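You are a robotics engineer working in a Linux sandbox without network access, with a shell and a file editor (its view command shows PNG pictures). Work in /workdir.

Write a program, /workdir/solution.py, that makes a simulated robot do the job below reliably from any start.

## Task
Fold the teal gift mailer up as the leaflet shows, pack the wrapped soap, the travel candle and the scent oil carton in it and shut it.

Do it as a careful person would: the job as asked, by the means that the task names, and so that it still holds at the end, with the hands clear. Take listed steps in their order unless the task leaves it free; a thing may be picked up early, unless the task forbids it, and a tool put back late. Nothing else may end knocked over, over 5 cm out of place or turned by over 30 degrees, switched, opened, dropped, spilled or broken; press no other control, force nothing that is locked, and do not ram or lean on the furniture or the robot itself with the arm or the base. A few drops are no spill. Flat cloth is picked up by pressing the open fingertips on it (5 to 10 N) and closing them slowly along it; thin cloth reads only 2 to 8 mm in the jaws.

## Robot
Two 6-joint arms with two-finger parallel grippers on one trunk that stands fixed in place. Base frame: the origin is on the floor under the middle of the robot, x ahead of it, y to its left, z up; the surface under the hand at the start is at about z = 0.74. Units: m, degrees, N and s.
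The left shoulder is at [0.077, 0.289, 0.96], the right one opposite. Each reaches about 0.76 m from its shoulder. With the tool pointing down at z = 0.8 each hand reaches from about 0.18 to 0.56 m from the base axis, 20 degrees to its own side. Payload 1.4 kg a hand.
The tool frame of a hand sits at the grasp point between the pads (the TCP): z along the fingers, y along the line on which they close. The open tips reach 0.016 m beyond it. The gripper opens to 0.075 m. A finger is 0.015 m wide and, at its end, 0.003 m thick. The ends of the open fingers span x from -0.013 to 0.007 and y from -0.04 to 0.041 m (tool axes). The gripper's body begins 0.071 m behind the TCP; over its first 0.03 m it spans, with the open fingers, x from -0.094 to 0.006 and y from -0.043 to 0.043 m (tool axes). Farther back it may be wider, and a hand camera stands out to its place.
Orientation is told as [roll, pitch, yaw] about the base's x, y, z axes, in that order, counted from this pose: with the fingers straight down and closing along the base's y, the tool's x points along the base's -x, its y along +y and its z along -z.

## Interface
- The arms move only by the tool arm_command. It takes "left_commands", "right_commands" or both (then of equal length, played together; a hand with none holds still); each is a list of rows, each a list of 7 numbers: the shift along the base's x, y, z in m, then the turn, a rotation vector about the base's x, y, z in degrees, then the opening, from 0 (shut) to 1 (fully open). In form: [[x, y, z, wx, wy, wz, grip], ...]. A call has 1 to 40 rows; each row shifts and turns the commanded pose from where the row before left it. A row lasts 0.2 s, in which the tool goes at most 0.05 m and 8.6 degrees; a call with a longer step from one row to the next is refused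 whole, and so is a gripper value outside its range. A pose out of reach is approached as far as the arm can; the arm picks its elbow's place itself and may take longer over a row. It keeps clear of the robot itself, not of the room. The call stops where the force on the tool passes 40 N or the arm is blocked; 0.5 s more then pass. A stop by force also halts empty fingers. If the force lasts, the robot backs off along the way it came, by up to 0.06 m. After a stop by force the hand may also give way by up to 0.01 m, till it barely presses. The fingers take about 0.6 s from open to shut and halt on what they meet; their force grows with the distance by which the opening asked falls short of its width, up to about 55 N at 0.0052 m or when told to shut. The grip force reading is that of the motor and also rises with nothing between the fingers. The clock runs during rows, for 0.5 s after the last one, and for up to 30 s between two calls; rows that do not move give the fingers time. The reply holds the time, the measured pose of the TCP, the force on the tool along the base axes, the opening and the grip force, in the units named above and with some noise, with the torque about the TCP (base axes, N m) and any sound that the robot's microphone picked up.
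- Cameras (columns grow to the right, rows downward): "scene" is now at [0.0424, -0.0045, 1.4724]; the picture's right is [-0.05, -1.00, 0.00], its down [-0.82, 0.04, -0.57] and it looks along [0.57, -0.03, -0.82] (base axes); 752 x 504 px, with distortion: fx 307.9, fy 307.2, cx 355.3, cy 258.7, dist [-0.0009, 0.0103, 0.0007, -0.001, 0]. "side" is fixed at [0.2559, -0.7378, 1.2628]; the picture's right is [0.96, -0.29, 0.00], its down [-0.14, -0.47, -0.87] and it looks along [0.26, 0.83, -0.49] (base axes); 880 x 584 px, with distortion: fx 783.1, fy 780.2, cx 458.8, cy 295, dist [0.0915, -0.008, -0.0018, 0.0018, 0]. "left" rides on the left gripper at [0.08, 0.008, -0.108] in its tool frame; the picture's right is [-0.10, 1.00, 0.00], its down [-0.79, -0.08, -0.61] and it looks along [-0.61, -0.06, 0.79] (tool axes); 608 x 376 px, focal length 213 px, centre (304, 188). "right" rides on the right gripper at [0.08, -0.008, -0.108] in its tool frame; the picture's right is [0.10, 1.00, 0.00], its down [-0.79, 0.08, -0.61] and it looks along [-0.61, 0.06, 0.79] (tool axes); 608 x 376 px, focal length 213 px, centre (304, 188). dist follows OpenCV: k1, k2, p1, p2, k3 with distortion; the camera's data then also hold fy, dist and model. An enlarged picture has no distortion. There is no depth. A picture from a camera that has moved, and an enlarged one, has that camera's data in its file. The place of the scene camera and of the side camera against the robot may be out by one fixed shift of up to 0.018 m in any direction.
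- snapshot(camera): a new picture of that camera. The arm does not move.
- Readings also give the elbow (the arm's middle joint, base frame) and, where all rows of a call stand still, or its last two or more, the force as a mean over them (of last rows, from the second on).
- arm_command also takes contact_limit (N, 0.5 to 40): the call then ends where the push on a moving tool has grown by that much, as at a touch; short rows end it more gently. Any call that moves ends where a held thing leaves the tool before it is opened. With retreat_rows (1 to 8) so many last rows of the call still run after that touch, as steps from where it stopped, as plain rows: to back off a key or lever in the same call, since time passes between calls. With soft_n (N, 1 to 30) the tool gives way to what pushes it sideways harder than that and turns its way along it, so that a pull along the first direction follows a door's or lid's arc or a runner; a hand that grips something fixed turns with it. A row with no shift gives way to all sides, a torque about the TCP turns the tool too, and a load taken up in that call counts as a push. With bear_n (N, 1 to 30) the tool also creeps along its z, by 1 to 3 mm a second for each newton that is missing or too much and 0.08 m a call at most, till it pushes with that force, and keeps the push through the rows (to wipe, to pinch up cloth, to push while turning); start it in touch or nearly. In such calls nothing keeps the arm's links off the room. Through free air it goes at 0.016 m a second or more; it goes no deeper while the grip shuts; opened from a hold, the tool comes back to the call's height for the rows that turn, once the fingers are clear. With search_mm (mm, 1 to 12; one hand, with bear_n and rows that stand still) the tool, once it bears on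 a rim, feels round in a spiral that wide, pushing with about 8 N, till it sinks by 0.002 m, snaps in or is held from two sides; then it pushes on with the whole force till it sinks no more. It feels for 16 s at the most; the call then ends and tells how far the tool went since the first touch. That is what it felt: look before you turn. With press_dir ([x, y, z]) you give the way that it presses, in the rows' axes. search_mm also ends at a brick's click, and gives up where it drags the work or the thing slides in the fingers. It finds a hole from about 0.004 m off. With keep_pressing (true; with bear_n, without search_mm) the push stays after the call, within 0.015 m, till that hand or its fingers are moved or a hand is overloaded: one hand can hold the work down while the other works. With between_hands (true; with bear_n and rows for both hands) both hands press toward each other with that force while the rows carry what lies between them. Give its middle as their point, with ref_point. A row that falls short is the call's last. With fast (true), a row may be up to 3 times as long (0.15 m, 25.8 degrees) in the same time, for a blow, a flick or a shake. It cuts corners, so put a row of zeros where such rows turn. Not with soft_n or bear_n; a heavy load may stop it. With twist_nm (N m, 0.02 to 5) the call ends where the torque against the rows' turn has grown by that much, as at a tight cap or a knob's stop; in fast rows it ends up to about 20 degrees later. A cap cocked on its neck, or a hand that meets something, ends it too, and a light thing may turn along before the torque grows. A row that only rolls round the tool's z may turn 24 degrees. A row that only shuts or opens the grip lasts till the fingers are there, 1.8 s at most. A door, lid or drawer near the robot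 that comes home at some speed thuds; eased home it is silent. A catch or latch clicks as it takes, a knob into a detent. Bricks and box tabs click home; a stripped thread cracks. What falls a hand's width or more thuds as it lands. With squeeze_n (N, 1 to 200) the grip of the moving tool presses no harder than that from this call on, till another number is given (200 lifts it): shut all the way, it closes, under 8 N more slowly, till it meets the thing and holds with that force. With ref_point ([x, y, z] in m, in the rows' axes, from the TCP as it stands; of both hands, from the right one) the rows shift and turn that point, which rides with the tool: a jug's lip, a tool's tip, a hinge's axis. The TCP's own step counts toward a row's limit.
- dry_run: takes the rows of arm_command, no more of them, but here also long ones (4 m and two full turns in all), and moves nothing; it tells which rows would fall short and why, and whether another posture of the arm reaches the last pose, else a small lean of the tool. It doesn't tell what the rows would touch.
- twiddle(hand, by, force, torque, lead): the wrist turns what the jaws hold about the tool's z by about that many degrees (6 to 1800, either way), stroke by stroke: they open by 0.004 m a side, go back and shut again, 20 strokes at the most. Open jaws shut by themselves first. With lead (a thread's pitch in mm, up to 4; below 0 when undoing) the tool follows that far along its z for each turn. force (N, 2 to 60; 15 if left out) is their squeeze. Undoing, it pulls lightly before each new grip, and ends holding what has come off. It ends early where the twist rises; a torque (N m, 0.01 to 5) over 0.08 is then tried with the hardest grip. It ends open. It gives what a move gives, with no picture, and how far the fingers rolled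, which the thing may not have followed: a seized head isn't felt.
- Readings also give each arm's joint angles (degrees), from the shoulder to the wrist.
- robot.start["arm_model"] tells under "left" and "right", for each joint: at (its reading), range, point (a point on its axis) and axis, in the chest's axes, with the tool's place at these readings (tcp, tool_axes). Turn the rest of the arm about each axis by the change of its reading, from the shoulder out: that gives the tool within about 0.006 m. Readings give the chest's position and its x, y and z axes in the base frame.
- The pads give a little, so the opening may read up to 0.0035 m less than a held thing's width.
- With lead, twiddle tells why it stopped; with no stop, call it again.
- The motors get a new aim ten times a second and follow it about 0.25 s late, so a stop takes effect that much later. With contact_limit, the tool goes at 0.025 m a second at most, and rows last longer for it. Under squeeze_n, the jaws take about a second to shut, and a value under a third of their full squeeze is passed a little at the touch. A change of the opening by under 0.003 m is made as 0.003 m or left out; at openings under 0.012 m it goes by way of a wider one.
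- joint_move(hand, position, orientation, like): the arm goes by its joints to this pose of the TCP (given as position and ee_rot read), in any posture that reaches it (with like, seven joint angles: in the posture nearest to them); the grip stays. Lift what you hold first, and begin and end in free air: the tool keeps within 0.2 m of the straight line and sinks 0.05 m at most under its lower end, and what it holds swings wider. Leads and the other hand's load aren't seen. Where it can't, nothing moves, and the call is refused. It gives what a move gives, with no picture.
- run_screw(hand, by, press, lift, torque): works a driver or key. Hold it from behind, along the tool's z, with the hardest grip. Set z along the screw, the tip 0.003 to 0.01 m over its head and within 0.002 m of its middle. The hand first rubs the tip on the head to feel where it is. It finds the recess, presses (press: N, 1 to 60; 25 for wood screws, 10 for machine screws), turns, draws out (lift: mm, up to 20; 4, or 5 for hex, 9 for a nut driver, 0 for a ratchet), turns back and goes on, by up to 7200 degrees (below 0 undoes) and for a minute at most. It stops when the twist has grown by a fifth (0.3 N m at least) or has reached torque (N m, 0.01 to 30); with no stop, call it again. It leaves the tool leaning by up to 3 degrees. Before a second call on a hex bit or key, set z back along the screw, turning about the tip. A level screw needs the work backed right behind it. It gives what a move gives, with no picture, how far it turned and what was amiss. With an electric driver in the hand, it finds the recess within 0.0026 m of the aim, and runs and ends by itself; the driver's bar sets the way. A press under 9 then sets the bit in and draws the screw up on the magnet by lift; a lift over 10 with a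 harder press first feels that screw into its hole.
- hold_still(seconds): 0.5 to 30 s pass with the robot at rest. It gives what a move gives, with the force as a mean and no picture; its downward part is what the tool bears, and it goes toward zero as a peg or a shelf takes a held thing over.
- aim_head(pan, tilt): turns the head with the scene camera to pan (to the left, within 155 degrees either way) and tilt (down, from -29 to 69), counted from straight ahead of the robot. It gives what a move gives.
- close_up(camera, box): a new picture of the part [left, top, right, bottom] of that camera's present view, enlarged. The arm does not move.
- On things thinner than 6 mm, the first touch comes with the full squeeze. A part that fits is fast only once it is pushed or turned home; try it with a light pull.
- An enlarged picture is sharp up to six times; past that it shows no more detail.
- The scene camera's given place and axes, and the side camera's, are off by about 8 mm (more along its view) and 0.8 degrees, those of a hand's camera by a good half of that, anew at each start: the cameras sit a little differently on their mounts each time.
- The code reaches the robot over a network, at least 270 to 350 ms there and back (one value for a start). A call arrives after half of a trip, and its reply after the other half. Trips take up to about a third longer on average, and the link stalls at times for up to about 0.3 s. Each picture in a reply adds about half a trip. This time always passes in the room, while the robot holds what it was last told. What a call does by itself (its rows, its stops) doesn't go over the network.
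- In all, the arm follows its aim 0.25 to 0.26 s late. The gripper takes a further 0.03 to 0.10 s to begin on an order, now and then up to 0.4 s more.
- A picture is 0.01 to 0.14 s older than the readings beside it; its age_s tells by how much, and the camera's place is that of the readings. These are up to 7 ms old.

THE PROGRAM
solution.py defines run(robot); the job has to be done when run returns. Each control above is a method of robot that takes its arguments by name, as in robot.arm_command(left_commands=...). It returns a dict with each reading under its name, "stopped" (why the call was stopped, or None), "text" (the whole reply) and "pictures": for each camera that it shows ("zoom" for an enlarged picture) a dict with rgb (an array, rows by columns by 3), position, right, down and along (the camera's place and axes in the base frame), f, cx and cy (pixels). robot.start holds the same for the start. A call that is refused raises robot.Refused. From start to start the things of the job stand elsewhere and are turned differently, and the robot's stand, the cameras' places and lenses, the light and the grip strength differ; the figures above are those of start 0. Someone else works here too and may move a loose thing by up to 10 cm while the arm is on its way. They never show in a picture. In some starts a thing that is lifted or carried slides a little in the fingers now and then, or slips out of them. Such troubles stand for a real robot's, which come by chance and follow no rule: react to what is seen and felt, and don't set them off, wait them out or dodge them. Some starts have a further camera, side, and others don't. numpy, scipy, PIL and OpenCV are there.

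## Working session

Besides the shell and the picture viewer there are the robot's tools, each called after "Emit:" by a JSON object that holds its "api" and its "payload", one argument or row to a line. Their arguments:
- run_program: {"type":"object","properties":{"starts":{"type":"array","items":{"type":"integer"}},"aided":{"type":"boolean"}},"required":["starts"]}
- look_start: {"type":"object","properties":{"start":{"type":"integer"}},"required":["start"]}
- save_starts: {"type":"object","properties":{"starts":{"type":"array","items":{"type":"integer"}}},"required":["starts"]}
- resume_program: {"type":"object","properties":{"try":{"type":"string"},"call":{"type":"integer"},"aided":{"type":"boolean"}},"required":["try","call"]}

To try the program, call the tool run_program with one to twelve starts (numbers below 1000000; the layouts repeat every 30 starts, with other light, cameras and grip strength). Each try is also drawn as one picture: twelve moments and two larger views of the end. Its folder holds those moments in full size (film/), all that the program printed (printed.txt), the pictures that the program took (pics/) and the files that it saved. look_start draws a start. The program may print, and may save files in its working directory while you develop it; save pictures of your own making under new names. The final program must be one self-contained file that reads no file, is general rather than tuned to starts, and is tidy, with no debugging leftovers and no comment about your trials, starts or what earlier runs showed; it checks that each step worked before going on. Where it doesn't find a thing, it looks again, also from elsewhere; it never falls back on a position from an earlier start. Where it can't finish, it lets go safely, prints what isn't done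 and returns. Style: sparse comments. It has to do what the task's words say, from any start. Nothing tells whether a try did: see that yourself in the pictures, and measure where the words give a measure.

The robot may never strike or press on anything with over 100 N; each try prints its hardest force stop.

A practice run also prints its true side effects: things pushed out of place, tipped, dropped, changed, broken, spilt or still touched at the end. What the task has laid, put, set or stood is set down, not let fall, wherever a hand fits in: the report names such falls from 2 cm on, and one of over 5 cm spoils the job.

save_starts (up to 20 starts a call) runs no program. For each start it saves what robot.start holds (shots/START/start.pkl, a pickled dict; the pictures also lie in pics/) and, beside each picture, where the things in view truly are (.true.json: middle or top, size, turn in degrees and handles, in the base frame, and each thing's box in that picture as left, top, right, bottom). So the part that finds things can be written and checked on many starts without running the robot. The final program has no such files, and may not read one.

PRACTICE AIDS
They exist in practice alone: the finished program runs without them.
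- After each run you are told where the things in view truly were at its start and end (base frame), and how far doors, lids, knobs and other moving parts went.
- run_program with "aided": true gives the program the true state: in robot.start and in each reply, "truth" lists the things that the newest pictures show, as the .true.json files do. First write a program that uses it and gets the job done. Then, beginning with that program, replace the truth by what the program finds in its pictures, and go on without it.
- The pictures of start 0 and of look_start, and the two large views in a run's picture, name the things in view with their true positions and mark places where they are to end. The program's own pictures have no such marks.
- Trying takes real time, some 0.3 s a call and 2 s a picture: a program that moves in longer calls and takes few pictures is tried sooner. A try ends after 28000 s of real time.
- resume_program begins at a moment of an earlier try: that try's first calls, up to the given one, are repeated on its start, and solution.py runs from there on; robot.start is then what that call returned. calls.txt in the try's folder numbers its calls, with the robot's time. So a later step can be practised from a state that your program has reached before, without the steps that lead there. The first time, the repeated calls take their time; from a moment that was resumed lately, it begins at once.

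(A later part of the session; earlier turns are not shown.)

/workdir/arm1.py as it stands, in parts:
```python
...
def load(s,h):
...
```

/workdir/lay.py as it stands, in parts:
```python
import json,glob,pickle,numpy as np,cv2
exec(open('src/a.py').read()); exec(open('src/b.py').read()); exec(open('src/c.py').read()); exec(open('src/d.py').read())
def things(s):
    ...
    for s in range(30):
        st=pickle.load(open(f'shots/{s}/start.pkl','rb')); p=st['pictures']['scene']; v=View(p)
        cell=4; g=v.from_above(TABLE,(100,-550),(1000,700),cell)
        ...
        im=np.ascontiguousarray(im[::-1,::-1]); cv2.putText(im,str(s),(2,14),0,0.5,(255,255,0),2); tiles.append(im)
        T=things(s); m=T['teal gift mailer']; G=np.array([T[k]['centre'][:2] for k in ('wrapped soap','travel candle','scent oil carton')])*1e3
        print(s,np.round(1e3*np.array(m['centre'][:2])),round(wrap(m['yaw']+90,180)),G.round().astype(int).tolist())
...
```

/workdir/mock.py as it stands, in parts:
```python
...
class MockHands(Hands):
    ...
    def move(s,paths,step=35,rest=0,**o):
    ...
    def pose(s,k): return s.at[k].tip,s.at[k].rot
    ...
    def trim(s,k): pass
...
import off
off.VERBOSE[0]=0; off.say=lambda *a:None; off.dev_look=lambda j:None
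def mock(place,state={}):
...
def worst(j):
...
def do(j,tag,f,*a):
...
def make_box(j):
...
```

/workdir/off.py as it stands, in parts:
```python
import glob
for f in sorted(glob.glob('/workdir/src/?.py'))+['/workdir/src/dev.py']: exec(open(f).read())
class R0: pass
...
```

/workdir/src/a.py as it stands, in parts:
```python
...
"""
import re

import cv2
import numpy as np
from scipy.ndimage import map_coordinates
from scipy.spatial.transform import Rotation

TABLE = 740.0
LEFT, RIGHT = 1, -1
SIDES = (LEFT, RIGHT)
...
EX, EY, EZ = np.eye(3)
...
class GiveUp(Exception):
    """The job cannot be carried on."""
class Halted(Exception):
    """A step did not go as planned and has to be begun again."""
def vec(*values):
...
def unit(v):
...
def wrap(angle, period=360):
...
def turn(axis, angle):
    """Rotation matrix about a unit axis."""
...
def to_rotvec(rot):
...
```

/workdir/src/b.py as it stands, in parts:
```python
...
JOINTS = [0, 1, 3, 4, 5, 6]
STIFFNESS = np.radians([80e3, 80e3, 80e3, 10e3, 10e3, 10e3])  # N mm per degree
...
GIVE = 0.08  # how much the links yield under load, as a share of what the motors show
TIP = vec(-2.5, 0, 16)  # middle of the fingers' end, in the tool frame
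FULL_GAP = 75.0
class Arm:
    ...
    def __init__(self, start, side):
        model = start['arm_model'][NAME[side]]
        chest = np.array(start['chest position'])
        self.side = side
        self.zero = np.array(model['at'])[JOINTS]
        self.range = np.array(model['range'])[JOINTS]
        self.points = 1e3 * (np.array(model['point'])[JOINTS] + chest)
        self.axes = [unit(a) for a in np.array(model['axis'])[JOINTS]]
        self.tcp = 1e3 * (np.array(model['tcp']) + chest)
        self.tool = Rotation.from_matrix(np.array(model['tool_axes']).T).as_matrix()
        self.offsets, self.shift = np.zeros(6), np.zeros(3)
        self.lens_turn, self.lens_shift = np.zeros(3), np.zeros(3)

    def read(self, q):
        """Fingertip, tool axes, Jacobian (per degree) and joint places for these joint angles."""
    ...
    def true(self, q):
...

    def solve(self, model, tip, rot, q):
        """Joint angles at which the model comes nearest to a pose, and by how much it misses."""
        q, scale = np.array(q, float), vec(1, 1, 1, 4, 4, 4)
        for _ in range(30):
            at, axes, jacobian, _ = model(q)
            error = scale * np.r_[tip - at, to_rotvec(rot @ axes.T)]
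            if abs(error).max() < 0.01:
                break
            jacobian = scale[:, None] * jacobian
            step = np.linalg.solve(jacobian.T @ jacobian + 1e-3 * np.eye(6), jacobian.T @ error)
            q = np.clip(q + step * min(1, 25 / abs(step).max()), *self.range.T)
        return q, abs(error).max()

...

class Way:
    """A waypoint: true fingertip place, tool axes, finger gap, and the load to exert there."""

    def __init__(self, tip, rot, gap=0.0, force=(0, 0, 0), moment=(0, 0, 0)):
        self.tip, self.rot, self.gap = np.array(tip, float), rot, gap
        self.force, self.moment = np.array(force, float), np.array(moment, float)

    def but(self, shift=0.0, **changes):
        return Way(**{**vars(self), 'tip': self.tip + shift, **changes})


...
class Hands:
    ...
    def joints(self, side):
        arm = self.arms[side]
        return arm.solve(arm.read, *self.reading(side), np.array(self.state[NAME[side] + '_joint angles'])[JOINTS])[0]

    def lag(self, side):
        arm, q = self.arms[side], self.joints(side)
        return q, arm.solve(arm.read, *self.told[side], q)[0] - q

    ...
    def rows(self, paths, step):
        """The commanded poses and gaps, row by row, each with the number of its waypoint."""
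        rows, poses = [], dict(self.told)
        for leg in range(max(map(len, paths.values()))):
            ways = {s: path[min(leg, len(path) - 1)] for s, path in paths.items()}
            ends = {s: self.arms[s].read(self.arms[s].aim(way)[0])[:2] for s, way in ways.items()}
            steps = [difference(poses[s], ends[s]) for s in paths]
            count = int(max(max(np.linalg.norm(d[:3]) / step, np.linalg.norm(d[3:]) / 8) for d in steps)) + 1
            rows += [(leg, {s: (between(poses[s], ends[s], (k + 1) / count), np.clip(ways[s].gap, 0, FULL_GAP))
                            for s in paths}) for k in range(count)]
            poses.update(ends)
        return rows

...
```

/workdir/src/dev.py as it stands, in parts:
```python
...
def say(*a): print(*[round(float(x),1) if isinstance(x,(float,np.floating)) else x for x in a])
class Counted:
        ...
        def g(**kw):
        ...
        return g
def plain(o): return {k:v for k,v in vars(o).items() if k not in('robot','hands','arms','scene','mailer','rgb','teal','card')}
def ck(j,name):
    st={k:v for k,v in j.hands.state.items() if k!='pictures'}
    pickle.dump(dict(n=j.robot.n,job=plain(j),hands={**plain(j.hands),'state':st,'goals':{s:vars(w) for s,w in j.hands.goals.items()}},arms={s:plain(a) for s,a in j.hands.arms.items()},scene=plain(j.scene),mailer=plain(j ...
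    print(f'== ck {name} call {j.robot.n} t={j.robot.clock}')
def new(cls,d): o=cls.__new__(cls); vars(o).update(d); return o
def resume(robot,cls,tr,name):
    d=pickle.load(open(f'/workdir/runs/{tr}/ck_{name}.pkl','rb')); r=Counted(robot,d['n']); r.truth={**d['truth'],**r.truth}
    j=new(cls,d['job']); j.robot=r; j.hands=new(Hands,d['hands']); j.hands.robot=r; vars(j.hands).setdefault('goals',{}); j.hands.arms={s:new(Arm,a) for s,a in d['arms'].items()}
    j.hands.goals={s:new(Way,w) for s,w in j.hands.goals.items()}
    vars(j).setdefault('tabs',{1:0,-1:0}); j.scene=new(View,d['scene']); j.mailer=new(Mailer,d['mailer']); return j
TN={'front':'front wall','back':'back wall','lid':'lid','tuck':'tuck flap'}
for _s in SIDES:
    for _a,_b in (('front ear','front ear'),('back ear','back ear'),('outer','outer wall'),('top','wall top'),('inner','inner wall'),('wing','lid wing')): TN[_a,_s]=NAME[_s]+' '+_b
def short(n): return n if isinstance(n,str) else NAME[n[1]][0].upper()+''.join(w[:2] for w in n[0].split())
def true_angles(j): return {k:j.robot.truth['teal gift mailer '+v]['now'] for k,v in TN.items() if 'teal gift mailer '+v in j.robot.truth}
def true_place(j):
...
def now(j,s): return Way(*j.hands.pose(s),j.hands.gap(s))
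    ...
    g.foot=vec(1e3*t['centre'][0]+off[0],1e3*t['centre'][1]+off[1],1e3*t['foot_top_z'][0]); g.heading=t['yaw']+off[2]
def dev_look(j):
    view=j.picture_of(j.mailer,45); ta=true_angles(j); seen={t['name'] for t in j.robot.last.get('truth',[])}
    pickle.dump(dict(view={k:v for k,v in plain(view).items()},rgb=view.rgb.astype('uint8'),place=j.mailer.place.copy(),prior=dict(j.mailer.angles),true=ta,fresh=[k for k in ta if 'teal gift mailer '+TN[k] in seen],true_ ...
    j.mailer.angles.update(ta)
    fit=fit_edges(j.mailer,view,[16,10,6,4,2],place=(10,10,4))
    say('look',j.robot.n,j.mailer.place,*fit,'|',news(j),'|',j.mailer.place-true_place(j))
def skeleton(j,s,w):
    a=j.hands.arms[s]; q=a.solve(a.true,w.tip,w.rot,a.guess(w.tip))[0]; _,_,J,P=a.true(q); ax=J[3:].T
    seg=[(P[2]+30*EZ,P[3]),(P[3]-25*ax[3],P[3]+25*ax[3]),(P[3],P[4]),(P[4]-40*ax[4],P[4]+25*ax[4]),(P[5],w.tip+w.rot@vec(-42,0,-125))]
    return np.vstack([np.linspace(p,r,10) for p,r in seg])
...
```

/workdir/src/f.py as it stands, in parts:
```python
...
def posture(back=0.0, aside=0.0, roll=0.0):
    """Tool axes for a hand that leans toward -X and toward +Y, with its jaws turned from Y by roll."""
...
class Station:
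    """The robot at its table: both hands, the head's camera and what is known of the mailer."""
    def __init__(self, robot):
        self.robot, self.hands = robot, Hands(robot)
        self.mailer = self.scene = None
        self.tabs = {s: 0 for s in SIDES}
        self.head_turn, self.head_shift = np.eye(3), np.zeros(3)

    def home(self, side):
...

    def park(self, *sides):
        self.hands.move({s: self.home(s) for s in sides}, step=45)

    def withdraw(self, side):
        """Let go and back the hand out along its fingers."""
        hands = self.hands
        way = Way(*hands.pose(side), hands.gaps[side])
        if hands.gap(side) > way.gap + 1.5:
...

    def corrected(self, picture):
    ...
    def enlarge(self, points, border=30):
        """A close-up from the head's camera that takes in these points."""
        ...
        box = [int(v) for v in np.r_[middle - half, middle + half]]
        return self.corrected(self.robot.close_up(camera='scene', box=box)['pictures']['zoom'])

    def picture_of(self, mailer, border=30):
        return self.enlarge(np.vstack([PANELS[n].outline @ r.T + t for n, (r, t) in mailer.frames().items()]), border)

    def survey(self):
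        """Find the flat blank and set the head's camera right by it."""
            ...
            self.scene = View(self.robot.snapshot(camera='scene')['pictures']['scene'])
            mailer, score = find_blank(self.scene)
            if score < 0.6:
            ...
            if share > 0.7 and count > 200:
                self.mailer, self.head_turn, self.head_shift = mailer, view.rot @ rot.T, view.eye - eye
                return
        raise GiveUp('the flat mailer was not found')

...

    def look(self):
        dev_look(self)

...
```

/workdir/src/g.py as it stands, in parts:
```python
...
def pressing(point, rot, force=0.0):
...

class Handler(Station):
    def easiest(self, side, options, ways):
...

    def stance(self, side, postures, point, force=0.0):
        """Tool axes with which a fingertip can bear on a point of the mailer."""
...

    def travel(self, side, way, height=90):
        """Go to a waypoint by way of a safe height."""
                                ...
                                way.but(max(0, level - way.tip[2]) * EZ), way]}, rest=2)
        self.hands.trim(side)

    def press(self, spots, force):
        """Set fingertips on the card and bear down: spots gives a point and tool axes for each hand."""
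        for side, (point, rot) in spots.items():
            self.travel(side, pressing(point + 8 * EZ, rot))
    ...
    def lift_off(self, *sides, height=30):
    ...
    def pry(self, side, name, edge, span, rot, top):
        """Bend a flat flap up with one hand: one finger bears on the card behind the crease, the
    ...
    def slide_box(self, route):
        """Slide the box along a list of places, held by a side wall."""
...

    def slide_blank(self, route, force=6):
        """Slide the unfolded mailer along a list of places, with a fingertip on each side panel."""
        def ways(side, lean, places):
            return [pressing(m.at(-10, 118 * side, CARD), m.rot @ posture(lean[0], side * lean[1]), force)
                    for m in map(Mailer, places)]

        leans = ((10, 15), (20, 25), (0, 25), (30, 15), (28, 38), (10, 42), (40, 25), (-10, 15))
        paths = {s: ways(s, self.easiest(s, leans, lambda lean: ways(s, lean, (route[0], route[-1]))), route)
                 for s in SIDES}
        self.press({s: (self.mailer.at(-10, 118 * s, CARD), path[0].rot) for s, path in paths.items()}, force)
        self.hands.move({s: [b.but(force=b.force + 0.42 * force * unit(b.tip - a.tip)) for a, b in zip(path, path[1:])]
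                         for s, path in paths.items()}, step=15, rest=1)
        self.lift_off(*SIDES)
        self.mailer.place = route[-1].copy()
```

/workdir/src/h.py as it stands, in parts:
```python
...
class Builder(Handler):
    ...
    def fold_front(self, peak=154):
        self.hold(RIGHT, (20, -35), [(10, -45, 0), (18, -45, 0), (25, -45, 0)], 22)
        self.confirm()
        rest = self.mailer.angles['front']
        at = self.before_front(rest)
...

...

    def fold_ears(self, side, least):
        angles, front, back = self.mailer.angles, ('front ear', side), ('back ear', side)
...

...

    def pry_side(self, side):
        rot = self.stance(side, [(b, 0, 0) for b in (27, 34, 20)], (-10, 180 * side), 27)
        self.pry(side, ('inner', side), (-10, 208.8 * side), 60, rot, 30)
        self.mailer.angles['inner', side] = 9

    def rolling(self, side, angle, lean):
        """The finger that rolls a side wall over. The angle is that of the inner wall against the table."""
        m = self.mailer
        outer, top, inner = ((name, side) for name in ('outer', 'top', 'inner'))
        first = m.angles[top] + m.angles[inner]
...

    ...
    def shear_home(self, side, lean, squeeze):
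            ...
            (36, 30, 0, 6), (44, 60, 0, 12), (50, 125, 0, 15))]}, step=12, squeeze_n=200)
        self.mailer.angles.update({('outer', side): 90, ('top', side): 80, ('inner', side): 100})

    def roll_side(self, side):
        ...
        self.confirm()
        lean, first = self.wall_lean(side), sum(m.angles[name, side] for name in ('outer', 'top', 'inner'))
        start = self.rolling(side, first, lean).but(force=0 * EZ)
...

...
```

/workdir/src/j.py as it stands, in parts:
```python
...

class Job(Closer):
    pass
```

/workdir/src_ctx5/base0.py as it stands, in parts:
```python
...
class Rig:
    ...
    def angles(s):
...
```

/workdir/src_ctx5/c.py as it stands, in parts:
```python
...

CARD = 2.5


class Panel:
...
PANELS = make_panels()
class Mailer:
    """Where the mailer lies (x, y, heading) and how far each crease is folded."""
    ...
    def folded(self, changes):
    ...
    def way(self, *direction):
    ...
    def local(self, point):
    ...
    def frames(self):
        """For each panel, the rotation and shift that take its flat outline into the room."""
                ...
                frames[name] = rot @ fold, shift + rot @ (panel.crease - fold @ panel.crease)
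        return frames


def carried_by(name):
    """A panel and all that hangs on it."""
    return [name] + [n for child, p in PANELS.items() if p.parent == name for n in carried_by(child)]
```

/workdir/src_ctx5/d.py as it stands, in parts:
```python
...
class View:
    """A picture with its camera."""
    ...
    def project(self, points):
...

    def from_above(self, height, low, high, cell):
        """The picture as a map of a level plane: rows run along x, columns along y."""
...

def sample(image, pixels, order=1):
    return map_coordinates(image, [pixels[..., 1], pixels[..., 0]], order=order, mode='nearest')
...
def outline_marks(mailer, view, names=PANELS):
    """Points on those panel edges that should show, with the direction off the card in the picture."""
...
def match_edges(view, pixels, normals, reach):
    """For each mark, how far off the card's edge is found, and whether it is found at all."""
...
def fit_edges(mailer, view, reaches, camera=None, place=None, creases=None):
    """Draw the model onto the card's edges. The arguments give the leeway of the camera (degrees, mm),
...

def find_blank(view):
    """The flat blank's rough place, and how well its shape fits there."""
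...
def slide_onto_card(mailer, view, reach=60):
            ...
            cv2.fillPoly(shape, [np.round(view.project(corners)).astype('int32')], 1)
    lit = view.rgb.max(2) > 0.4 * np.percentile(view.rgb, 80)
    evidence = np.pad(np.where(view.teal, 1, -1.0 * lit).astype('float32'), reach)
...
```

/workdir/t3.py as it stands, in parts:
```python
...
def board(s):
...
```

```bash
cd /workdir; python3 - <<'E'
s=open('src/b.py').read()
old=s[s.index("    def solve(self, model"):s.index("class Way:")]
new='''    def solve(self, model, tip, rot, q, limits=None):
        """Joint angles for a pose. Where they would pass their limits, the hand leans to keep its tip in place."""
        low, high = self.range.T if limits is None else limits
        q = np.clip(q, low, high)
        for _ in range(30):
            at, axes, jacobian, _ = model(q)
            turns = vec(0.3, 0.15, 0.3)[:, None] * rot.T
            jacobian = np.vstack([jacobian[:3], turns @ jacobian[3:], 0.02 * np.eye(6)])
            error = np.r_[tip - at, turns @ to_rotvec(rot @ axes.T), np.zeros(6)]
            step = np.linalg.lstsq(jacobian, error, rcond=None)[0]
            if (q + step < low).any() or (q + step > high).any():
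                step = lsq_linear(jacobian, error, (low - q, high - q), method='bvls').x
            q = q + step * min(1, 25 / (abs(step).max() + 1e-9))
            if abs(step).max() < 0.01:
                break
        return q

    def guess(self, tip):
        out = tip - self.points[0]
        swing = -self.side * np.degrees(np.arctan2(out[1], out[0]))
        return vec(swing, 35, 90, 40, 90, swing)

    def yielding(self, q, way):
        jacobian = self.true(q)[2]
        return (1 + GIVE) * (np.degrees(jacobian[:3].T) @ way.force + jacobian[3:].T @ way.moment) / STIFFNESS

    def aim(self, way):
        """The joint angles at a waypoint, and those to command so that the hand exerts its load there."""
        q = self.solve(self.true, way.tip, way.rot, self.guess(way.tip), self.limits)
        q = self.solve(self.true, way.tip, way.rot, q, self.limits - self.yielding(q, way))
        return q, np.clip(q + self.yielding(q, way), *self.limits)

    def margin(self, way):
        """How comfortably a waypoint is reached, roughly in degrees; negative if it is not."""
        q, told = self.aim(way)
        tip, rot, _, _ = self.true(q)
        miss = np.linalg.norm(np.r_[tip - way.tip, to_rotvec(rot @ way.rot.T)])
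        tip, rot, _, points = self.read(told)
        body = [tip + rot @ p for p in ([105, 0, -140], [-42, 0, -110], [-42, 0, -210])] + [points[3]]
        slab = min(max(p[0] - 140, p[2] - 880) - r for p, r in zip(body, (25, 65, 40, 45)))
        pole = min(np.hypot(*p[:2]) for p in body) - 130
        return min(abs(told - self.limits).min() - miss, slab / 2, pole / 2)


'''
s=s.replace(old,new)
s=s.replace("        self.points = 1e3","        self.limits = np.maximum(self.range.T + [[2], [-2]], vec(-180, -180, STRAIGHT_ELBOW, -180, -180, -180))\n        self.points = 1e3")
s=s.replace("TIP = vec","STRAIGHT_ELBOW = 30\nTIP = vec")
s=s.replace("[JOINTS])[0]","[JOINTS])").replace("*self.told[side], q)[0] - q","*self.told[side], q) - q").replace("self.arms[s].aim(way)[0]","self.arms[s].aim(way)[1]")
open('src/b.py','w').write(s)
s=open('src/a.py').read()
s=s.replace("from scipy.spatial","from scipy.optimize import lsq_linear\nfrom scipy.spatial"); open('src/a.py','w').write(s)
s=open('src/dev.py').read()
s=s.replace("q=a.solve(a.true,w.tip,w.rot,a.guess(w.tip))[0];","q=a.aim(w)[0];")
s=s.replace("    j.hands.goals={s:new(Way","    for a in j.hands.arms.values(): a.limits=np.maximum(a.range.T+[[2],[-2]],vec(-180,-180,STRAIGHT_ELBOW,-180,-180,-180))\n    j.hands.goals={s:new(Way")
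open('src/dev.py','w').write(s)
s=open('src/h.py').read()
old=s[s.index("    def pry_side"):s.index("    def rolling")]
new='''    def pry_side(self, side):
        m = self.mailer
        ways = {(hand, lean): pressing(m.at(-10, 180 * side, CARD), m.rot @ posture(lean), 27)
                for hand in (side, -side) for lean in (27, 20, 34, 12, 4)}
        hand, lean = first_fit(ways, lambda option: self.hands.arms[option[0]].margin(ways[option]))
        self.pry(hand, ('inner', side), (-10, 208.8 * side), 60, ways[hand, lean].rot, 30)
        m.angles['inner', side] = 9

'''
s=s.replace(old,new); open('src/h.py','w').write(s)
s=open('src/g.py').read()
old=s[s.index("class Handler"):s.index("    def stance")]
new='''def first_fit(options, margin):
    """The first option with a good margin of reach, or else the best one."""
    best = (-np.inf, None)
    for option in options:
        best = max(best, (margin(option), option), key=lambda pair: pair[0])
        if best[0] > 6:
            break
    if best[0] < 2: say('   posture', best[1] if isinstance(best[1], tuple) else '', best[0])  # dev
    return best[1]


class Handler(Station):
    def easiest(self, side, options, ways):
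        return first_fit(options, lambda option: min(map(self.hands.arms[side].margin, ways(option))))

'''
s=s.replace(old,new); open('src/g.py','w').write(s)
E
grep -n "solve(\|aim(" src/?.py; python3 t4.py; cat > t2.py <<'E'
from mock import *
import pickle,sys
from multiprocessing import Pool
def f(p):
    j=mock(p); make_box(j); return p,worst(j)
X=(390,410,430);Y=(80,150,200,240,280);H=(0,7,14,21)
P=[(x,y,h) for x in X for y in Y for h in H]
R=dict(Pool(2).map(f,P))
for y in Y:
    print('y',y)
    for x in X:
        print('  x',x,' | '.join(' '.join(f'{k}{v[0]:.0f}' for k,v in sorted(R[x,y,h].items(),key=lambda t:t[1][0])[:4] if v[0]<4).ljust(36) for h in H))
E
time OMP_NUM_THREADS=1 python3 t2.py
```

```text
src/b.py:47:    def solve(self, model, tip, rot, q, limits=None):
src/b.py:73:    def aim(self, way):
src/b.py:75:        q = self.solve(self.true, way.tip, way.rot, self.guess(way.tip), self.limits)
src/b.py:76:        q = self.solve(self.true, way.tip, way.rot, q, self.limits - self.yielding(q, way))
src/b.py:81:        q, told = self.aim(way)
src/b.py:139:        return arm.solve(arm.read, *self.reading(side), np.array(self.state[NAME[side] + '_joint angles'])[JOINTS])
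src/b.py:143:        return q, arm.solve(arm.read, *self.told[side], q) - q
src/b.py:163:            ends = {s: self.arms[s].read(self.arms[s].aim(way)[1])[:2] for s, way in ways.items()}
src/d.py:125:            step = np.linalg.solve(jacobian.T @ (jacobian * weights[:, None]) + np.diag(prior),
[[-148.  173.]
 [ -88.  118.]
 [   2.  175.]
 [ -88.   88.]
 [   2.  178.]
 [-118.  118.]] [30.9 15.8 81.3 83.2 89.8 30.7]
20 6.26210456818116
30 16.262095872645578
40 26.262093779592277
60 46.26209227364898
90 76.2620914390466
120 106.26209101622824
150 136.2620907072495
(400, 260, 16)
   front -1 -1 [ 20. -35.  90.] [46. 75. 30. 37. 61. 33.] 0.0
   front -1 0 [ 20. -35.  65.] [46. 77. 30. 35. 61. 33.] 0.0
   back -1 0 [ -15. -122.   90.] [38. 73. 30. 59. 53. 28.] 0.0
   earR -1 -6 [  80. -168.   70.] [31. 77. 30. 40. 53. 23.] 0.0
   earR -1 -8 [  80. -123.   15.] [35. 84. 30. 28. 56. 29.] 0.0
   earL 1 1 [-75. 169.  70.] [-44.   9. 137.  38.  51. -91.] 0.0
   square 1 0 [-110.  200.  130.] [ -47.  -21.  145.   49.   64. -116.] 0.0
   pryr -1 -1 [ -10. -176.   19.] [ 55.  81.  25.  65. 126.  30.] 22.0
   rollr -1 -2 [ -0. -95.  27.] [ 61.  81.  25.  52. 129.  31.] 16.0
   rolll -1 -2 [-10. -58.  90.] [54. 69. 30. 53. 93. 35.] 0.0
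(410, 220, 12)
   earR -1 -1 [  80. -123.   15.] [31. 83. 30. 37. 53. 24.] 0.0
(420, 180, 9)
   rollr -1 -2 [  0. -96.  28.] [ 55.  79.  26.  67. 125.  37.] 16.0
y 80
  x 390                                      | rollr3                               | rollr-1 earL1 rolll3                 | earL-15 rolll-9 rollr-3 earR-0      
  x 410                                      |                                      |                                      | earL-5 earR-4 rolll1 pryl1          
  x 430 pryF2                                |                                      | pryl2 earR2                          | earR-8                              
y 150
  x 390                                      |                                      | rollr-1 earL1 rolll1                 | earL-15 rolll-9 rollr-4 earR-3      
  x 410 pryr4                                |                                      |                                      | earR-7 earL-5 rolll1 pryl3          
  x 430 rollr-1                              |                                      | earR-2                               | earR-11                             
y 200
  x 390 square-5 rollr-3                     | rollr-4 square2                      | rollr-2 rolll1 earL1                 | earL-15 rolll-9 earR-6 rollr-4      
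  x 410 square-2 rollr-0                     | rollr-2                              | earR-1                               | earR-10 earL-5 rollr-3 rolll1       
  x 430 square-3 rollr-2                     | rollr-4                              | earR-5 rollr-1                       | earR-14                             
y 240
  x 390 square-12 pryr-9 rollr-8 raise0      | square-6 rollr-4 pryr-1              | earR-2 rollr-0 square0 rolll1        | earL-15 earR-10 rolll-9 rollr-3     
  x 410 rollr-10 square-9 pryr-6 raise-1     | rollr-6 pryr-4 square-3              | earR-6 rollr-2 pryr-2                | earR-14 earL-5 pryr-1 rolll-1       
  x 430 rollr-11 pryr-8 square-8 back-3      | rollr-7 pryr-6 square-1 earR-1       | earR-10 pryr-4 rollr-4 rolll-2       | earR-18 pryr-3 front-2 rollr-2      
y 280
  x 390 square-19 pryr-18 rollr-17 raise-6   | rollr-13 square-13 pryr-10 front-0   | rollr-9 pryr-8 square-7 earR-7       | earR-15 earL-15 rolll-9 pryr-7      
  x 410 rollr-19 square-16 pryr-15 raise-6   | rollr-15 pryr-12 square-10 earR-2    | rollr-11 earR-11 pryr-10 square-3    | earR-20 pryr-9 rollr-8 earL-5       
  x 430 rollr-21 pryr-17 square-14 raise-8   | rollr-16 pryr-14 square-7 earR-6     | earR-15 rollr-13 pryr-12 front-3     | earR-24 pryr-11 rollr-10 front-8    
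real	0m39.352s
user	1m13.869s
sys	0m0.187s
```

```bash
cd /workdir
python3 - <<'E'
s=open('src/c.py').read()
s=s.replace('''        return frames

''','''        return frames

    def corners(self):
        return [PANELS[name].outline @ rot.T + shift for name, (rot, shift) in self.frames().items()]

    def rolled(self, side):
        """The angle of a side's inner wall against the table."""
        return sum(self.angles[name, side] for name in ROLL)

''')
s=s.replace("CARD = 2.5\n","CARD = 2.5\nROLL = {'outer': 90, 'top': 80, 'inner': 100}  # the creases of a finished side wall\n")
open('src/c.py','w').write(s)

s=open('src/d.py').read()
old=s[s.index("    def from_above"):s.index("def sample")]
new='''    def from_above(self, image, height=TABLE):
        """An image in this view as a map of a level plane: rows run along x, columns along y."""
        x, y = np.meshgrid(*(np.arange(a, a + 1400, CELL) for a in MAP_CORNER), indexing='ij')
        grid = self.project(np.stack([x, y, np.full(x.shape, height)], -1)).astype('float32')
        return cv2.remap(image.astype('float32'), grid, None, cv2.INTER_LINEAR)

    def onto(self, points, height=TABLE):
        """Where on a level plane these points seem to be."""
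        return self.eye + (points - self.eye) * (height - self.eye[2]) / (points[..., 2:] - self.eye[2])


def filled(polygons, size):
    image = np.zeros(size, 'uint8')
    for corners in polygons:
        cv2.fillPoly(image, [np.round(16 * corners).astype('int32')], 1, shift=4)
    return image


def silhouette(mailer, view):
    return filled([view.project(c) for c in mailer.corners() if ((c - view.eye) @ view.rot[:, 2]).min() > 15],
                  view.teal.shape)


'''
s=s.replace(old,new)
s=s.replace("pictures\n\n\nclass View","pictures\n\nMAP_CORNER, CELL = vec(-300, -700), 4\n\n\nclass View")
old=s[s.index("def find_blank"):s.index("    lit = view.rgb.max")]
new='''def agreement(mailer, view):
    """How well the model explains a picture, and which panels have edges that are not where they should be."""
    _, pixels, normals, owners = outline_marks(mailer, view)
    misses, found = match_edges(view, pixels, normals, 2)
    good = found & (abs(misses) < 1.5)
    area = (silhouette(mailer, view) != view.teal).sum() * (np.linalg.norm(mailer.at(0, 0, 0) - view.eye) / view.f) ** 2
    amiss = [name for i, name in enumerate(PANELS) if good[owners == i].sum() < 0.6 * (owners == i).sum()]
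    return good.sum() - 0.5 * (~good).sum() - area / 40, amiss


def read_creases(mailer, view, creases):
    """Fit the mailer's place and creases to a picture, searching for panels that are not where expected."""
    def settled(start, reaches, names):
        fit_edges(start, view, reaches, place=(3, 3, 1.5), creases={name: 8 for name in names})
        return start

    expected, mailer = mailer.angles, settled(mailer.folded({}), [14, 9, 5, 3, 2], creases)

    def merit(m):
        return agreement(m, view)[0] - sum(min(abs(m.angles[n] - expected[n]), 30) for n in creases) / 15

    for name in creases:
        group = [n for n in carried_by(name) if n in creases]
        if set(agreement(mailer, view)[1]) & set(carried_by(name)):
            starts = [{name: angle} for angle in range(-30 * (len(group) == 1), 121, 12)]
            if name[0] == 'outer':
                starts += [{(n, name[1]): k * angle for n, angle in ROLL.items()} for k in np.arange(0, 1.01, 0.1)]
            mailer = max([mailer] + [settled(mailer.folded(s), [14, 7, 3], group) for s in starts], key=merit)
    return settled(mailer, [4, 2, 2], creases)


def find_mailer(view, mailer, turns):
    """The rough place of the mailer in its present shape, and how well that shape fits there."""
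    teal, best = view.from_above(view.teal), (-1, None)
    for change in turns:
        turned = Mailer(mailer.place + change * EZ, mailer.angles)
        shape = filled([(view.onto(c) - turned.at(0, 0, 0))[:, 1::-1] / CELL + 80 for c in turned.corners()], (161, 161))
        weights = ((2.0 * shape - cv2.dilate(shape, np.ones((11, 11)))) / shape.sum()).astype('float32')
        _, score, _, (column, row) = cv2.minMaxLoc(cv2.matchTemplate(teal, weights, cv2.TM_CCORR))
        best = max(best, (score, (*(MAP_CORNER + CELL * (vec(row, column) + 80)), wrap(turned.place[2]))))
    return Mailer(best[1], mailer.angles), best[0]


class Table:
    """Where the table's front edge is, and how much bare table there is around each point."""

    def __init__(self, view, mailer):
        rgb = cv2.GaussianBlur(view.from_above(view.rgb), (0, 0), 0.7) + 1
        own = cv2.dilate(view.from_above(silhouette(mailer, view)), np.ones((5, 5))) > 0.1
        wood = np.median(rgb[(cv2.dilate(own.astype('uint8'), np.ones((15, 15))) > 0) & ~own], 0)
        ratio = np.log(rgb / wood)
        bare = own | (np.ptp(ratio, axis=2) < 0.22) & (ratio.mean(2) > -0.5)
        bare = cv2.morphologyEx(bare.astype('uint8'), cv2.MORPH_CLOSE, np.ones((3, 3)))
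        row, column = ((mailer.place[:2] - MAP_CORNER) / CELL).astype(int)
        edge = row - np.argmax(bare[row::-1, max(0, column - 70):column + 50].mean(1) < 0.3)
        bare[:edge + 4] = 1
        self.edge = MAP_CORNER[0] + CELL * edge
        self.room = CELL * cv2.distanceTransform(bare, cv2.DIST_L2, 5)

    def clearance(self, points):
        return sample(self.room, (points[:, 1::-1] - MAP_CORNER[::-1]) / CELL).min()


def slide_onto_card(mailer, view, reach=60):
    """Turn a camera that is some degrees out till the model roughly covers the card in its picture."""
    shape = silhouette(mailer, view)
'''
s=s.replace(old,new); open('src/d.py','w').write(s)

s=open('src/f.py').read()
s=s.replace("find_blank(self.scene)","find_mailer(self.scene, Mailer((400, 100, 0)), range(-180, 180, 4))")
s=s.replace("np.vstack([PANELS[n].outline @ r.T + t for n, (r, t) in mailer.frames().items()]), border)","np.vstack(mailer.corners()), border)")
old=s[s.index("    def park(self"):s.index("    def withdraw")]
new='''    def park(self, *sides):
        ways = {s: Way(*self.hands.pose(s), self.hands.gaps[s]) for s in sides}
        self.hands.move({s: [way.but(max(0, TABLE + 120 - way.tip[2]) * EZ), self.home(s)] for s, way in ways.items()},
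                        step=45, squeeze_n=200)

'''
s=s.replace(old,new)
old=s[s.index("    def look(self)"):]
new='''    def overview(self):
        self.scene = self.corrected(self.robot.snapshot(camera='scene')['pictures']['scene'])
        return self.scene

    def look(self, before):
        """With the hands out of the way, see where the mailer is and how it is folded now."""
        m = self.mailer
        fixed = [(name, s) for s in SIDES if self.tabs[s] for name in (*ROLL, 'front ear', 'back ear')]
        creases = [name for name in PANELS if name not in ['base'] + fixed]
        for attempt in range(4):
            view = self.enlarge(np.vstack(m.corners() + Mailer(m.place, before.angles).corners()), 40)
            dev_keep(self, view, m, before, creases)  # dev
            m = read_creases(m, view, creases)
            share, count = fit_edges(m, view, [2], place=(0.1, 0.1, 0.1))
            dev_seen(self, m, view, share, count)  # dev
            if share > 0.55 and count > 50:
                self.mailer = m
                return
            m = find_mailer(self.overview(), before if attempt % 2 else self.mailer, range(-45, 46, 3))[0]
        raise GiveUp('the mailer is not to be seen')

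    def confirm(self):
        """With the hands in the picture, make sure that the mailer has stayed where it was."""
        m = self.mailer.folded({})
        share, count = fit_edges(m, self.picture_of(m), [10, 6, 3, 2], place=(4, 4, 2))
        say('   confirm', share * 100, count, m.place - self.mailer.place)  # dev
        if count < 25 or share < 0.2 or abs(m.place - self.mailer.place).max() > 5:
            raise Halted('the mailer has moved')

'''
s=s.replace(old,new); open('src/f.py','w').write(s)
E
cat > t5.py <<'E'
from off import *
from lay import things
tiles=[]
for s in range(30):
    st=pickle.load(open(f'shots/{s}/start.pkl','rb')); v=View(st['pictures']['scene']); t=things(s)['teal gift mailer']
    m=Mailer((1e3*t['centre'][0],1e3*t['centre'][1],t['yaw']+90)); T=Table(v,m)
    im=v.from_above(v.rgb).astype('uint8'); im[T.room==0]=im[T.room==0]*0.5+[120,0,120]; im[int((T.edge+300)/4)]=255
    im=np.ascontiguousarray(im[110:300,40:320][::-1,::-1]); cv2.putText(im,f'{s} {T.edge}',(2,14),0,0.5,(255,255,0),2); tiles.append(im)
cv2.imwrite('pics/tab.png',np.vstack([np.hstack(tiles[i:i+6]) for i in range(0,30,6)])[:,:,::-1])
E
python3 t5.py
```

```text
(no output)
```

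View /workdir/pics/tab.png

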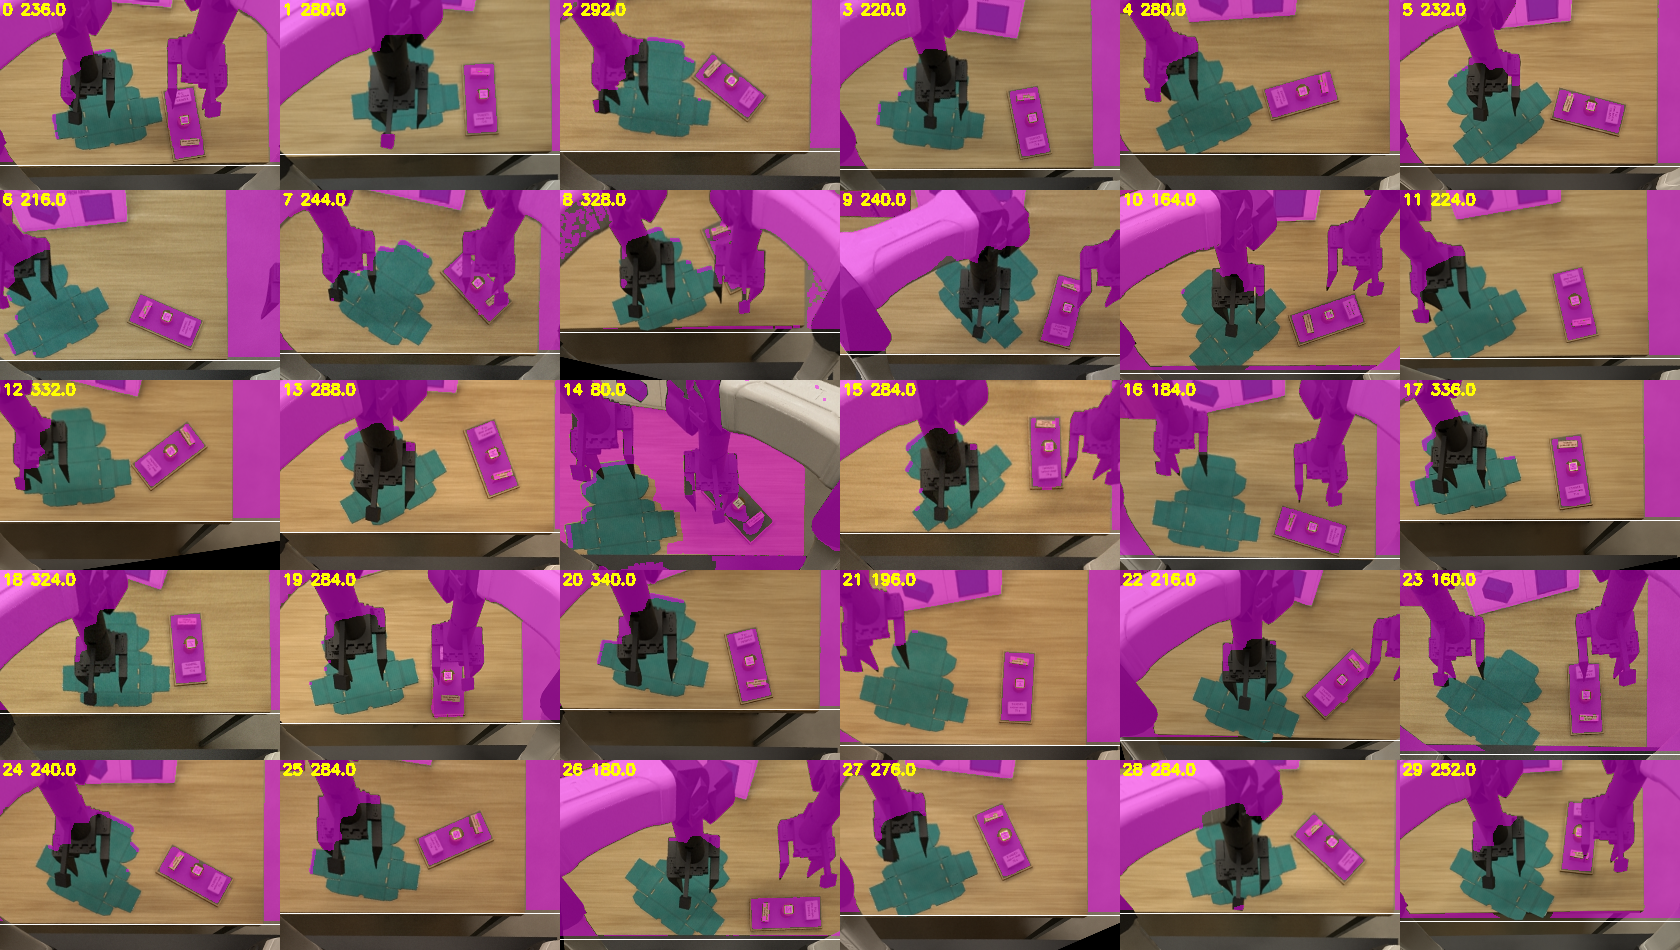

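```bash
cd /workdir; python3 - <<'E'
s=open('src/d.py').read()
s=s.replace('''        wood = np.median(rgb[(cv2.dilate(own.astype('uint8'), np.ones((15, 15))) > 0) & ~own], 0)
        ratio = np.log(rgb / wood)
''','''        near = cv2.dilate(own.astype('uint8'), np.ones((41, 41))) > 0
        ratio = np.log(rgb / np.median(rgb[near & ~own & (rgb[..., 0] > 1.35 * rgb[..., 2])], 0))
''').replace(".mean(1) < 0.3)",".mean(1) < 0.45)").replace("bare[:edge + 4] = 1","bare[:edge + 7] = 1")
open('src/d.py','w').write(s)

s=open('src/g.py').read()
old=s[s.index("    def slide_blank"):]
new='''    def slide_blank(self, route, force=6):
        """Slide the unfolded mailer along a list of places, with a fingertip on each side panel."""
        paths = {s: [pressing(m.at(-10, 118 * s, CARD), m.rot @ posture(10, 18 * s), force) for m in map(Mailer, route)]
                 for s in SIDES}
        self.press({s: (self.mailer.at(-10, 118 * s, CARD), path[0].rot) for s, path in paths.items()}, force)
        self.hands.move({s: [b.but(force=b.force + 0.42 * force * unit(b.tip - a.tip)) for a, b in zip(path, path[1:])]
                         for s, path in paths.items()}, step=15, rest=1)
        self.lift_off(*SIDES)
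        self.mailer.place = route[-1].copy()

    def route(self, ideal, room):
        """A way over the bare table to the best place for the work, or None if the mailer lies well enough.
        Each row of ideal gives a y, and the x and heading that suit the arms there."""
        m, table = self.mailer, self.table
        foot = np.vstack([PANELS[n].marks[::2, :3] @ rot.T + shift for n, (rot, shift) in m.frames().items()])
        foot = m.local(foot[foot[:, 2] < TABLE + 65])
        shift, (ys, xs, headings) = np.mean([arm.shift for arm in self.hands.arms.values()], 0), np.array(ideal).T

        def clearance(place):
            return table.clearance(foot @ turn(EZ, place[2]).T + place)

        def cost(place):
            x, y = place[:2] - shift[:2]
            overhang = max(0, table.edge + 95 - place[0])
            return (((x - np.interp(y, ys, xs)) / 22) ** 2 + ((place[2] - np.interp(y, ys, headings)) / 4.5) ** 2
                    + ((y - ys[0]) / 60) ** 2 + (overhang / 8) ** 2)

        now = clearance(m.place)
        places = np.mgrid[340:500:8, 20:360:8, -6:26:2].reshape(3, -1).T.astype(float)
        for goal in sorted(places, key=cost):
            if cost(m.place) + max(0, 0.6 * room - now) / 4 < 1.15 * cost(goal) + 1.5:
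                return None
            for detour in (0, 40, 80, 130) if clearance(goal) >= room else ():
                stops = [m.place, m.place + detour * EY, goal + detour * EY, goal]
                route = [m.place] + [p for a, b in zip(stops, stops[1:]) for p in np.linspace(
                    a, b, int(np.ceil(np.linalg.norm((b - a) * [1, 1, 3]) / 25)) + 1)[1:]]
                if min(map(clearance, route)) >= min(now - 3, 8):
                    return route
        return None

'''
s=s.replace(old,new)
s=s.replace('''        self.hands.trim(side)

    def press''','''        self.hands.trim(side)
        if check:
            self.confirm()

    def press''').replace("def travel(self, side, way, height=90):","def travel(self, side, way, height=90, check=True):")
open('src/g.py','w').write(s)

for f in 'hj':
    s=open(f'src/{f}.py').read()
    s=s.replace("            self.confirm()\n","").replace("        self.confirm()\n","")
    if f=='j': s=s[:s.index("class Job")]
    open(f'src/{f}.py','w').write(s)
open('src/k.py','w').write('''# ---------------------------------------------------------------- the job

# Places that suit the arms: y, then x and heading.
FOLDING_PLACES = [(90, 413, 5), (150, 415, 7), (200, 408, 11), (240, 397, 14), (280, 388, 18)]
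PACKING_PLACES = [(40, 415, 0), (200, 420, 4)]


class Job(Closer):
    def folding_steps(self):
        m, angles = self.mailer, self.mailer.angles
        for side in (RIGHT, LEFT):
            if self.tabs[side] == 1:
                yield 2, None, self.seat_side, side
        if all(self.tabs.values()):
            return
        if self.route(FOLDING_PLACES, 16):
            yield 3 + 3 * self.tabs[RIGHT], None, self.slide, FOLDING_PLACES, 16
        if angles['front'] < (17 if angles['back'] < 25 else 13):
            yield 5, 'the front wall does not come up', self.pry_front
        if angles['back'] < 25:
            yield 4, 'the back wall does not come up', self.raise_back
        for name, fold in (('front', self.fold_front), ('back', self.fold_back)):
            if angles[name] < 68:
                yield 4, f'the {name} wall does not stay up', fold
        for side in (RIGHT, LEFT):
            least = min(angles['front ear', side], angles['back ear', side])
            if least < 82:
                yield (2, None, self.fold_ears, side) if least > 70 else (5, 'an ear does not stay in', self.fold_ears, side)
        if min(angles['front'], angles['back']) < 82 and not self.tabs[RIGHT]:
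            yield 2, None, self.square_walls
        for side in (RIGHT, LEFT):
            if m.rolled(side) < 6:
                yield 4, 'a side wall does not come up', self.pry_side, side
            if m.rolled(side) > 250 and not self.tabs[side]:
                yield 3, None, self.seat_side, side
            elif not self.tabs[side]:
                yield 4, 'a side wall does not lock', self.roll_side, side

    def slide(self, ideal, room):
        route = self.route(ideal, room)
        say('   route', route[0], route[-1], len(route))  # dev
        if self.mailer.rolled(RIGHT) > 250:
            self.slide_box(route)
        else:
            self.slide_blank(route)

    def work(self, steps):
        """Do the first step that is wanted and has tries left, look, and go on till none is wanted.
        A step is its number of tries, what is wrong if they fail (None if it can be left), and what to call."""
        tries = Counter()
        while True:
            for most, fault, action, *args in steps():
                key = action.__name__, repr(args)
                if tries[key] < most:
                    break
                if fault:
                    raise GiveUp(fault)
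            else:
                return
            tries[key] += 1
            before = self.mailer.folded({})
            dev_step(self, key, tries[key])  # dev
            try:
                action(*args)
                self.park(*SIDES)
            except Halted as why:
                say('   HALTED', why)  # dev
                self.get_clear()
            self.look(before)

    def get_clear(self):
        self.hands.carrying = False
        for _ in range(4):
            try:
                for side in sorted(SIDES, key=lambda s: -self.hands.tip(s)[2]):
                    if self.hands.tip(side)[2] < TABLE + 150:
                        self.withdraw(side)
                    self.park(side)
                return
            except Halted:
                pass
''')
s=open('src/a.py').read()
s=s.replace("import re\n","import re\nfrom collections import Counter\n"); open('src/a.py','w').write(s)
s=open('src/h.py').read()
s=s.replace("def fold_ears(self, side, least):","def fold_ears(self, side, least=82):")
s=s.replace("sum(m.angles[name, side] for name in ('outer', 'top', 'inner'))","m.rolled(side)")
s=s.replace("self.mailer.angles.update({('outer', side): 90, ('top', side): 80, ('inner', side): 100})","""self.mailer.angles.update({(name, side): angle for name, angle in ROLL.items()})
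        self.mailer.angles.update({'front': 88, 'back': 88, ('front ear', side): 90, ('back ear', side): 90})""")
open('src/h.py','w').write(s)
s=open('src/f.py').read()
s=s.replace("self.mailer = self.scene = None","self.mailer = self.scene = self.table = None")
s=s.replace("""view.eye - eye
                return""","""view.eye - eye
                self.table = Table(self.overview(), mailer)
                return""")
open('src/f.py','w').write(s)
s=open('src/dev.py').read()
old=s[s.index("def dev_look"):s.index("def skeleton")]
new='''STOP=[None]; CHEAT=[0]
class Stop(Exception): pass
def dev_step(j,key,n):
    name=key[0]+''.join(c for c in key[1][:24] if c.isalpha() or c=='-')[:8]+str(n)
    if name==STOP[0]: ck(j,name); raise Stop()
    ck(j,name)
def fresh_angles(j):
    seen={t['name'] for t in j.robot.last.get('truth',[])}
    return {k:v for k,v in true_angles(j).items() if 'teal gift mailer '+TN[k] in seen}
def dev_keep(j,view,m,before,creases):
    d=dict(view=plain(view),rgb=view.rgb.astype('uint8'),place=m.place.copy(),prior=dict(m.angles),before=dict(before.angles),creases=creases)
    if j.robot.truth: d.update(true=true_angles(j),fresh=list(fresh_angles(j)),true_place=true_place(j))
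    pickle.dump(d,open(f'look_{j.robot.n:03d}.pkl','wb'))
SEEN={}
def dev_seen(j,m,view,share,count):
    ch={k:v for k,v in m.angles.items() if abs(v-SEEN.get(k,0))>2.5}; SEEN.update(ch)
    out=f'  look {j.robot.n} {m.place} {share:.2f}/{count} '+' '.join(f'{short(k)}={v:.0f}' for k,v in ch.items())
    if j.robot.truth:
        ta=fresh_angles(j); bad={k:v for k,v in ta.items() if abs(v-m.angles[k])>3}
        out+=f' | off {m.place-true_place(j)} '+' '.join(f'{short(k)} {m.angles[k]:.0f}!={v:.0f}' for k,v in bad.items())
        if CHEAT[0]: m.angles.update({k:v for k,v in ta.items() if abs(v-m.angles[k])>CHEAT[0]})
    print(out)
'''
s=s.replace(old,new)
s=s.replace("not in('robot','hands','arms','scene','mailer','rgb','teal','card')","not in('robot','hands','arms','scene','mailer','rgb','teal','card','table','goods')")
s=s.replace("mailer=plain(j.mailer),truth","mailer=plain(j.mailer),table=plain(j.table),goods=[plain(g) for g in getattr(j,'goods',[])],truth")
s=s.replace("j.mailer=new(Mailer,d['mailer']); return j","j.mailer=new(Mailer,d['mailer'])\n    if 'table' in d: j.table=new(Table,d['table'])\n    if d.get('goods'): j.goods=[new(Good,g) for g in d['goods']]\n    return j")
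s=s.replace("print(f'== ck {name} call {j.robot.n} t={j.robot.clock}')","print(f'== {name} call {j.robot.n} t={j.robot.clock:.0f}')")
open('src/dev.py','w').write(s)
s=open('mock.py').read()
s=s.replace("off.dev_look=lambda j:None","off.Station.confirm=lambda j:None"); open('mock.py','w').write(s)
E
cat > t6.py <<'E'
from mock import *
from lay import things
from t3 import board
import time
for s in range(30):
    st=pickle.load(open(f'shots/{s}/start.pkl','rb')); v=View(st['pictures']['scene']); t=things(s)['teal gift mailer']
    p=(1e3*t['centre'][0],1e3*t['centre'][1],wrap(t['yaw']+90,180)); j=mock(p); j.table=Table(v,j.mailer)
    bare=1-filled([(board(s)[:,::-1]-MAP_CORNER[::-1])/CELL],(350,350)); j.table.room=CELL*cv2.distanceTransform(bare,cv2.DIST_L2,5)
    t=time.time(); r=j.route(FOLDING_PLACES,16); t=time.time()-t
    if r: do(j,'slide',j.slide_blank,r)
    make_box(j)
    print(s,np.round(p),j.table.edge,r and r[-1],r and len(r),' '.join(f'{k}{v[0]:.0f}' for k,v in sorted(worst(j).items(),key=lambda t:t[1][0]) if v[0]<0),round(t,1))
E
python3 t6.py
```

```text
0 [413. 130.   9.] 236.0 None None  0.1
1 [485.  69.   4.] 280.0 [412.  92.   6.] 5  0.1
2 [455. 201.  -7.] 292.0 [396. 180.  10.] 5  0.1
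3 [424. 196.  -8.] 220.0 [412. 116.   6.] 5  0.1
4 [416. 211.  24.] 284.0 [404. 212.  12.] 3 slide-4 rollr-2 0.2
5 [387. 163.  37.] 240.0 [404. 204.  12.] 5 slide-2 0.1
6 [383. 332.  27.] 216.0 [404. 260.  18.] 5 slide-20 earR-12 pryr-5 rollr-4 rolll-3 earL-2 0.3
7 [413. 170. -33.] 244.0 [412. 108.   6.] 7  0.1
8 [454. 151.  19.] 340.0 [428. 140.   6.] 3 slide-0 0.1
9 [437.  34. -47.] 240.0 [412.  92.   6.] 8 slide-3 0.1
10 [322.  96.  40.] 188.0 [420. 116.   6.] 7 slide-26 0.1
11 [363. 286.  26.] 228.0 [412. 188.  10.] 6 slide-8 rollr-3 0.1
12 [502. 259.   6.] 332.0 [420. 236.  12.] 5 slide-14 earR-5 rollr-3 pryr-3 0.2
13 [455. 121.  29.] 288.0 [412.  92.   6.] 5 slide-4 0.1
14 [284. 310.   8.] 172.0 [388. 228.  14.] 7 slide-20 rollr-3 rolll-0 earL-0 0.2
15 [451.  75.  39.] 284.0 [412.  92.   6.] 6 slide-7 0.1
16 [330. 225.  -8.] 188.0 [436. 124.   8.] 12 slide-1 0.1
17 [478. 293.  13.] 340.0 [436. 172.   8.] 7 slide-20 rollr-3 0.1
18 [465. 105.  -1.] 324.0 [420. 108.   6.] 3  0.1
19 [440. 225.  12.] 284.0 [412. 188.  10.] 3 rollr-3 slide-2 0.1
20 [504. 196. -12.] 340.0 [436. 116.   6.] 6  0.1
21 [366. 277. -13.] 196.0 [412. 172.   8.] 7 rollr-0 0.1
22 [344.  70. -20.] 224.0 [412.  92.   6.] 6 slide-7 0.1
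23 [307. 221. -32.] 180.0 [412. 140.   6.] 8 slide-33 0.1
24 [406. 238. -26.] 240.0 [404. 204.  12.] 6  0.2
25 [447. 223.  -9.] 284.0 [396. 212.  12.] 5 rollr-1 0.2
26 [334. 128. -36.] 196.0 [412.  92.   6.] 8 slide-22 0.1
27 [414. 242.  21.] 276.0 [412. 188.  10.] 4 slide-6 rollr-3 0.1
28 [442.  96.  16.] 284.0 [412.  92.   6.] 3  0.1
29 [396. 158. -29.] 272.0 [412. 156.   8.] 6  0.1
```

```bash
cd /workdir; python3 - <<'E'
s=open('src/g.py').read()
old=s[s.index("        paths = {s: [pressing(m.at(-10, 118"):s.index("        self.press({s: (self.mailer.at(-10, 118")]
new='''        def ways(side, lean, places):
            rot = posture(lean[0], side * lean[1], side * lean[2])
            return [pressing(Mailer(place).at(-10, 118 * side, CARD), rot, force) for place in places]

        leans = ((10, 15, 0), (15, 30, -45), (25, 38, -45), (0, 15, -60), (-12, 15, -80), (-22, 10, -80))
        paths = {s: ways(s, self.easiest(s, leans, lambda lean: ways(s, lean, route[::2] + route[-1:])), route)
                 for s in SIDES}
'''
s=s.replace(old,new); open('src/g.py','w').write(s)
E
python3 t6.py | grep slide
```

```text
19 [440. 225.  12.] 284.0 [412. 188.  10.] 3 rollr-3 slide-1 0.1
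```

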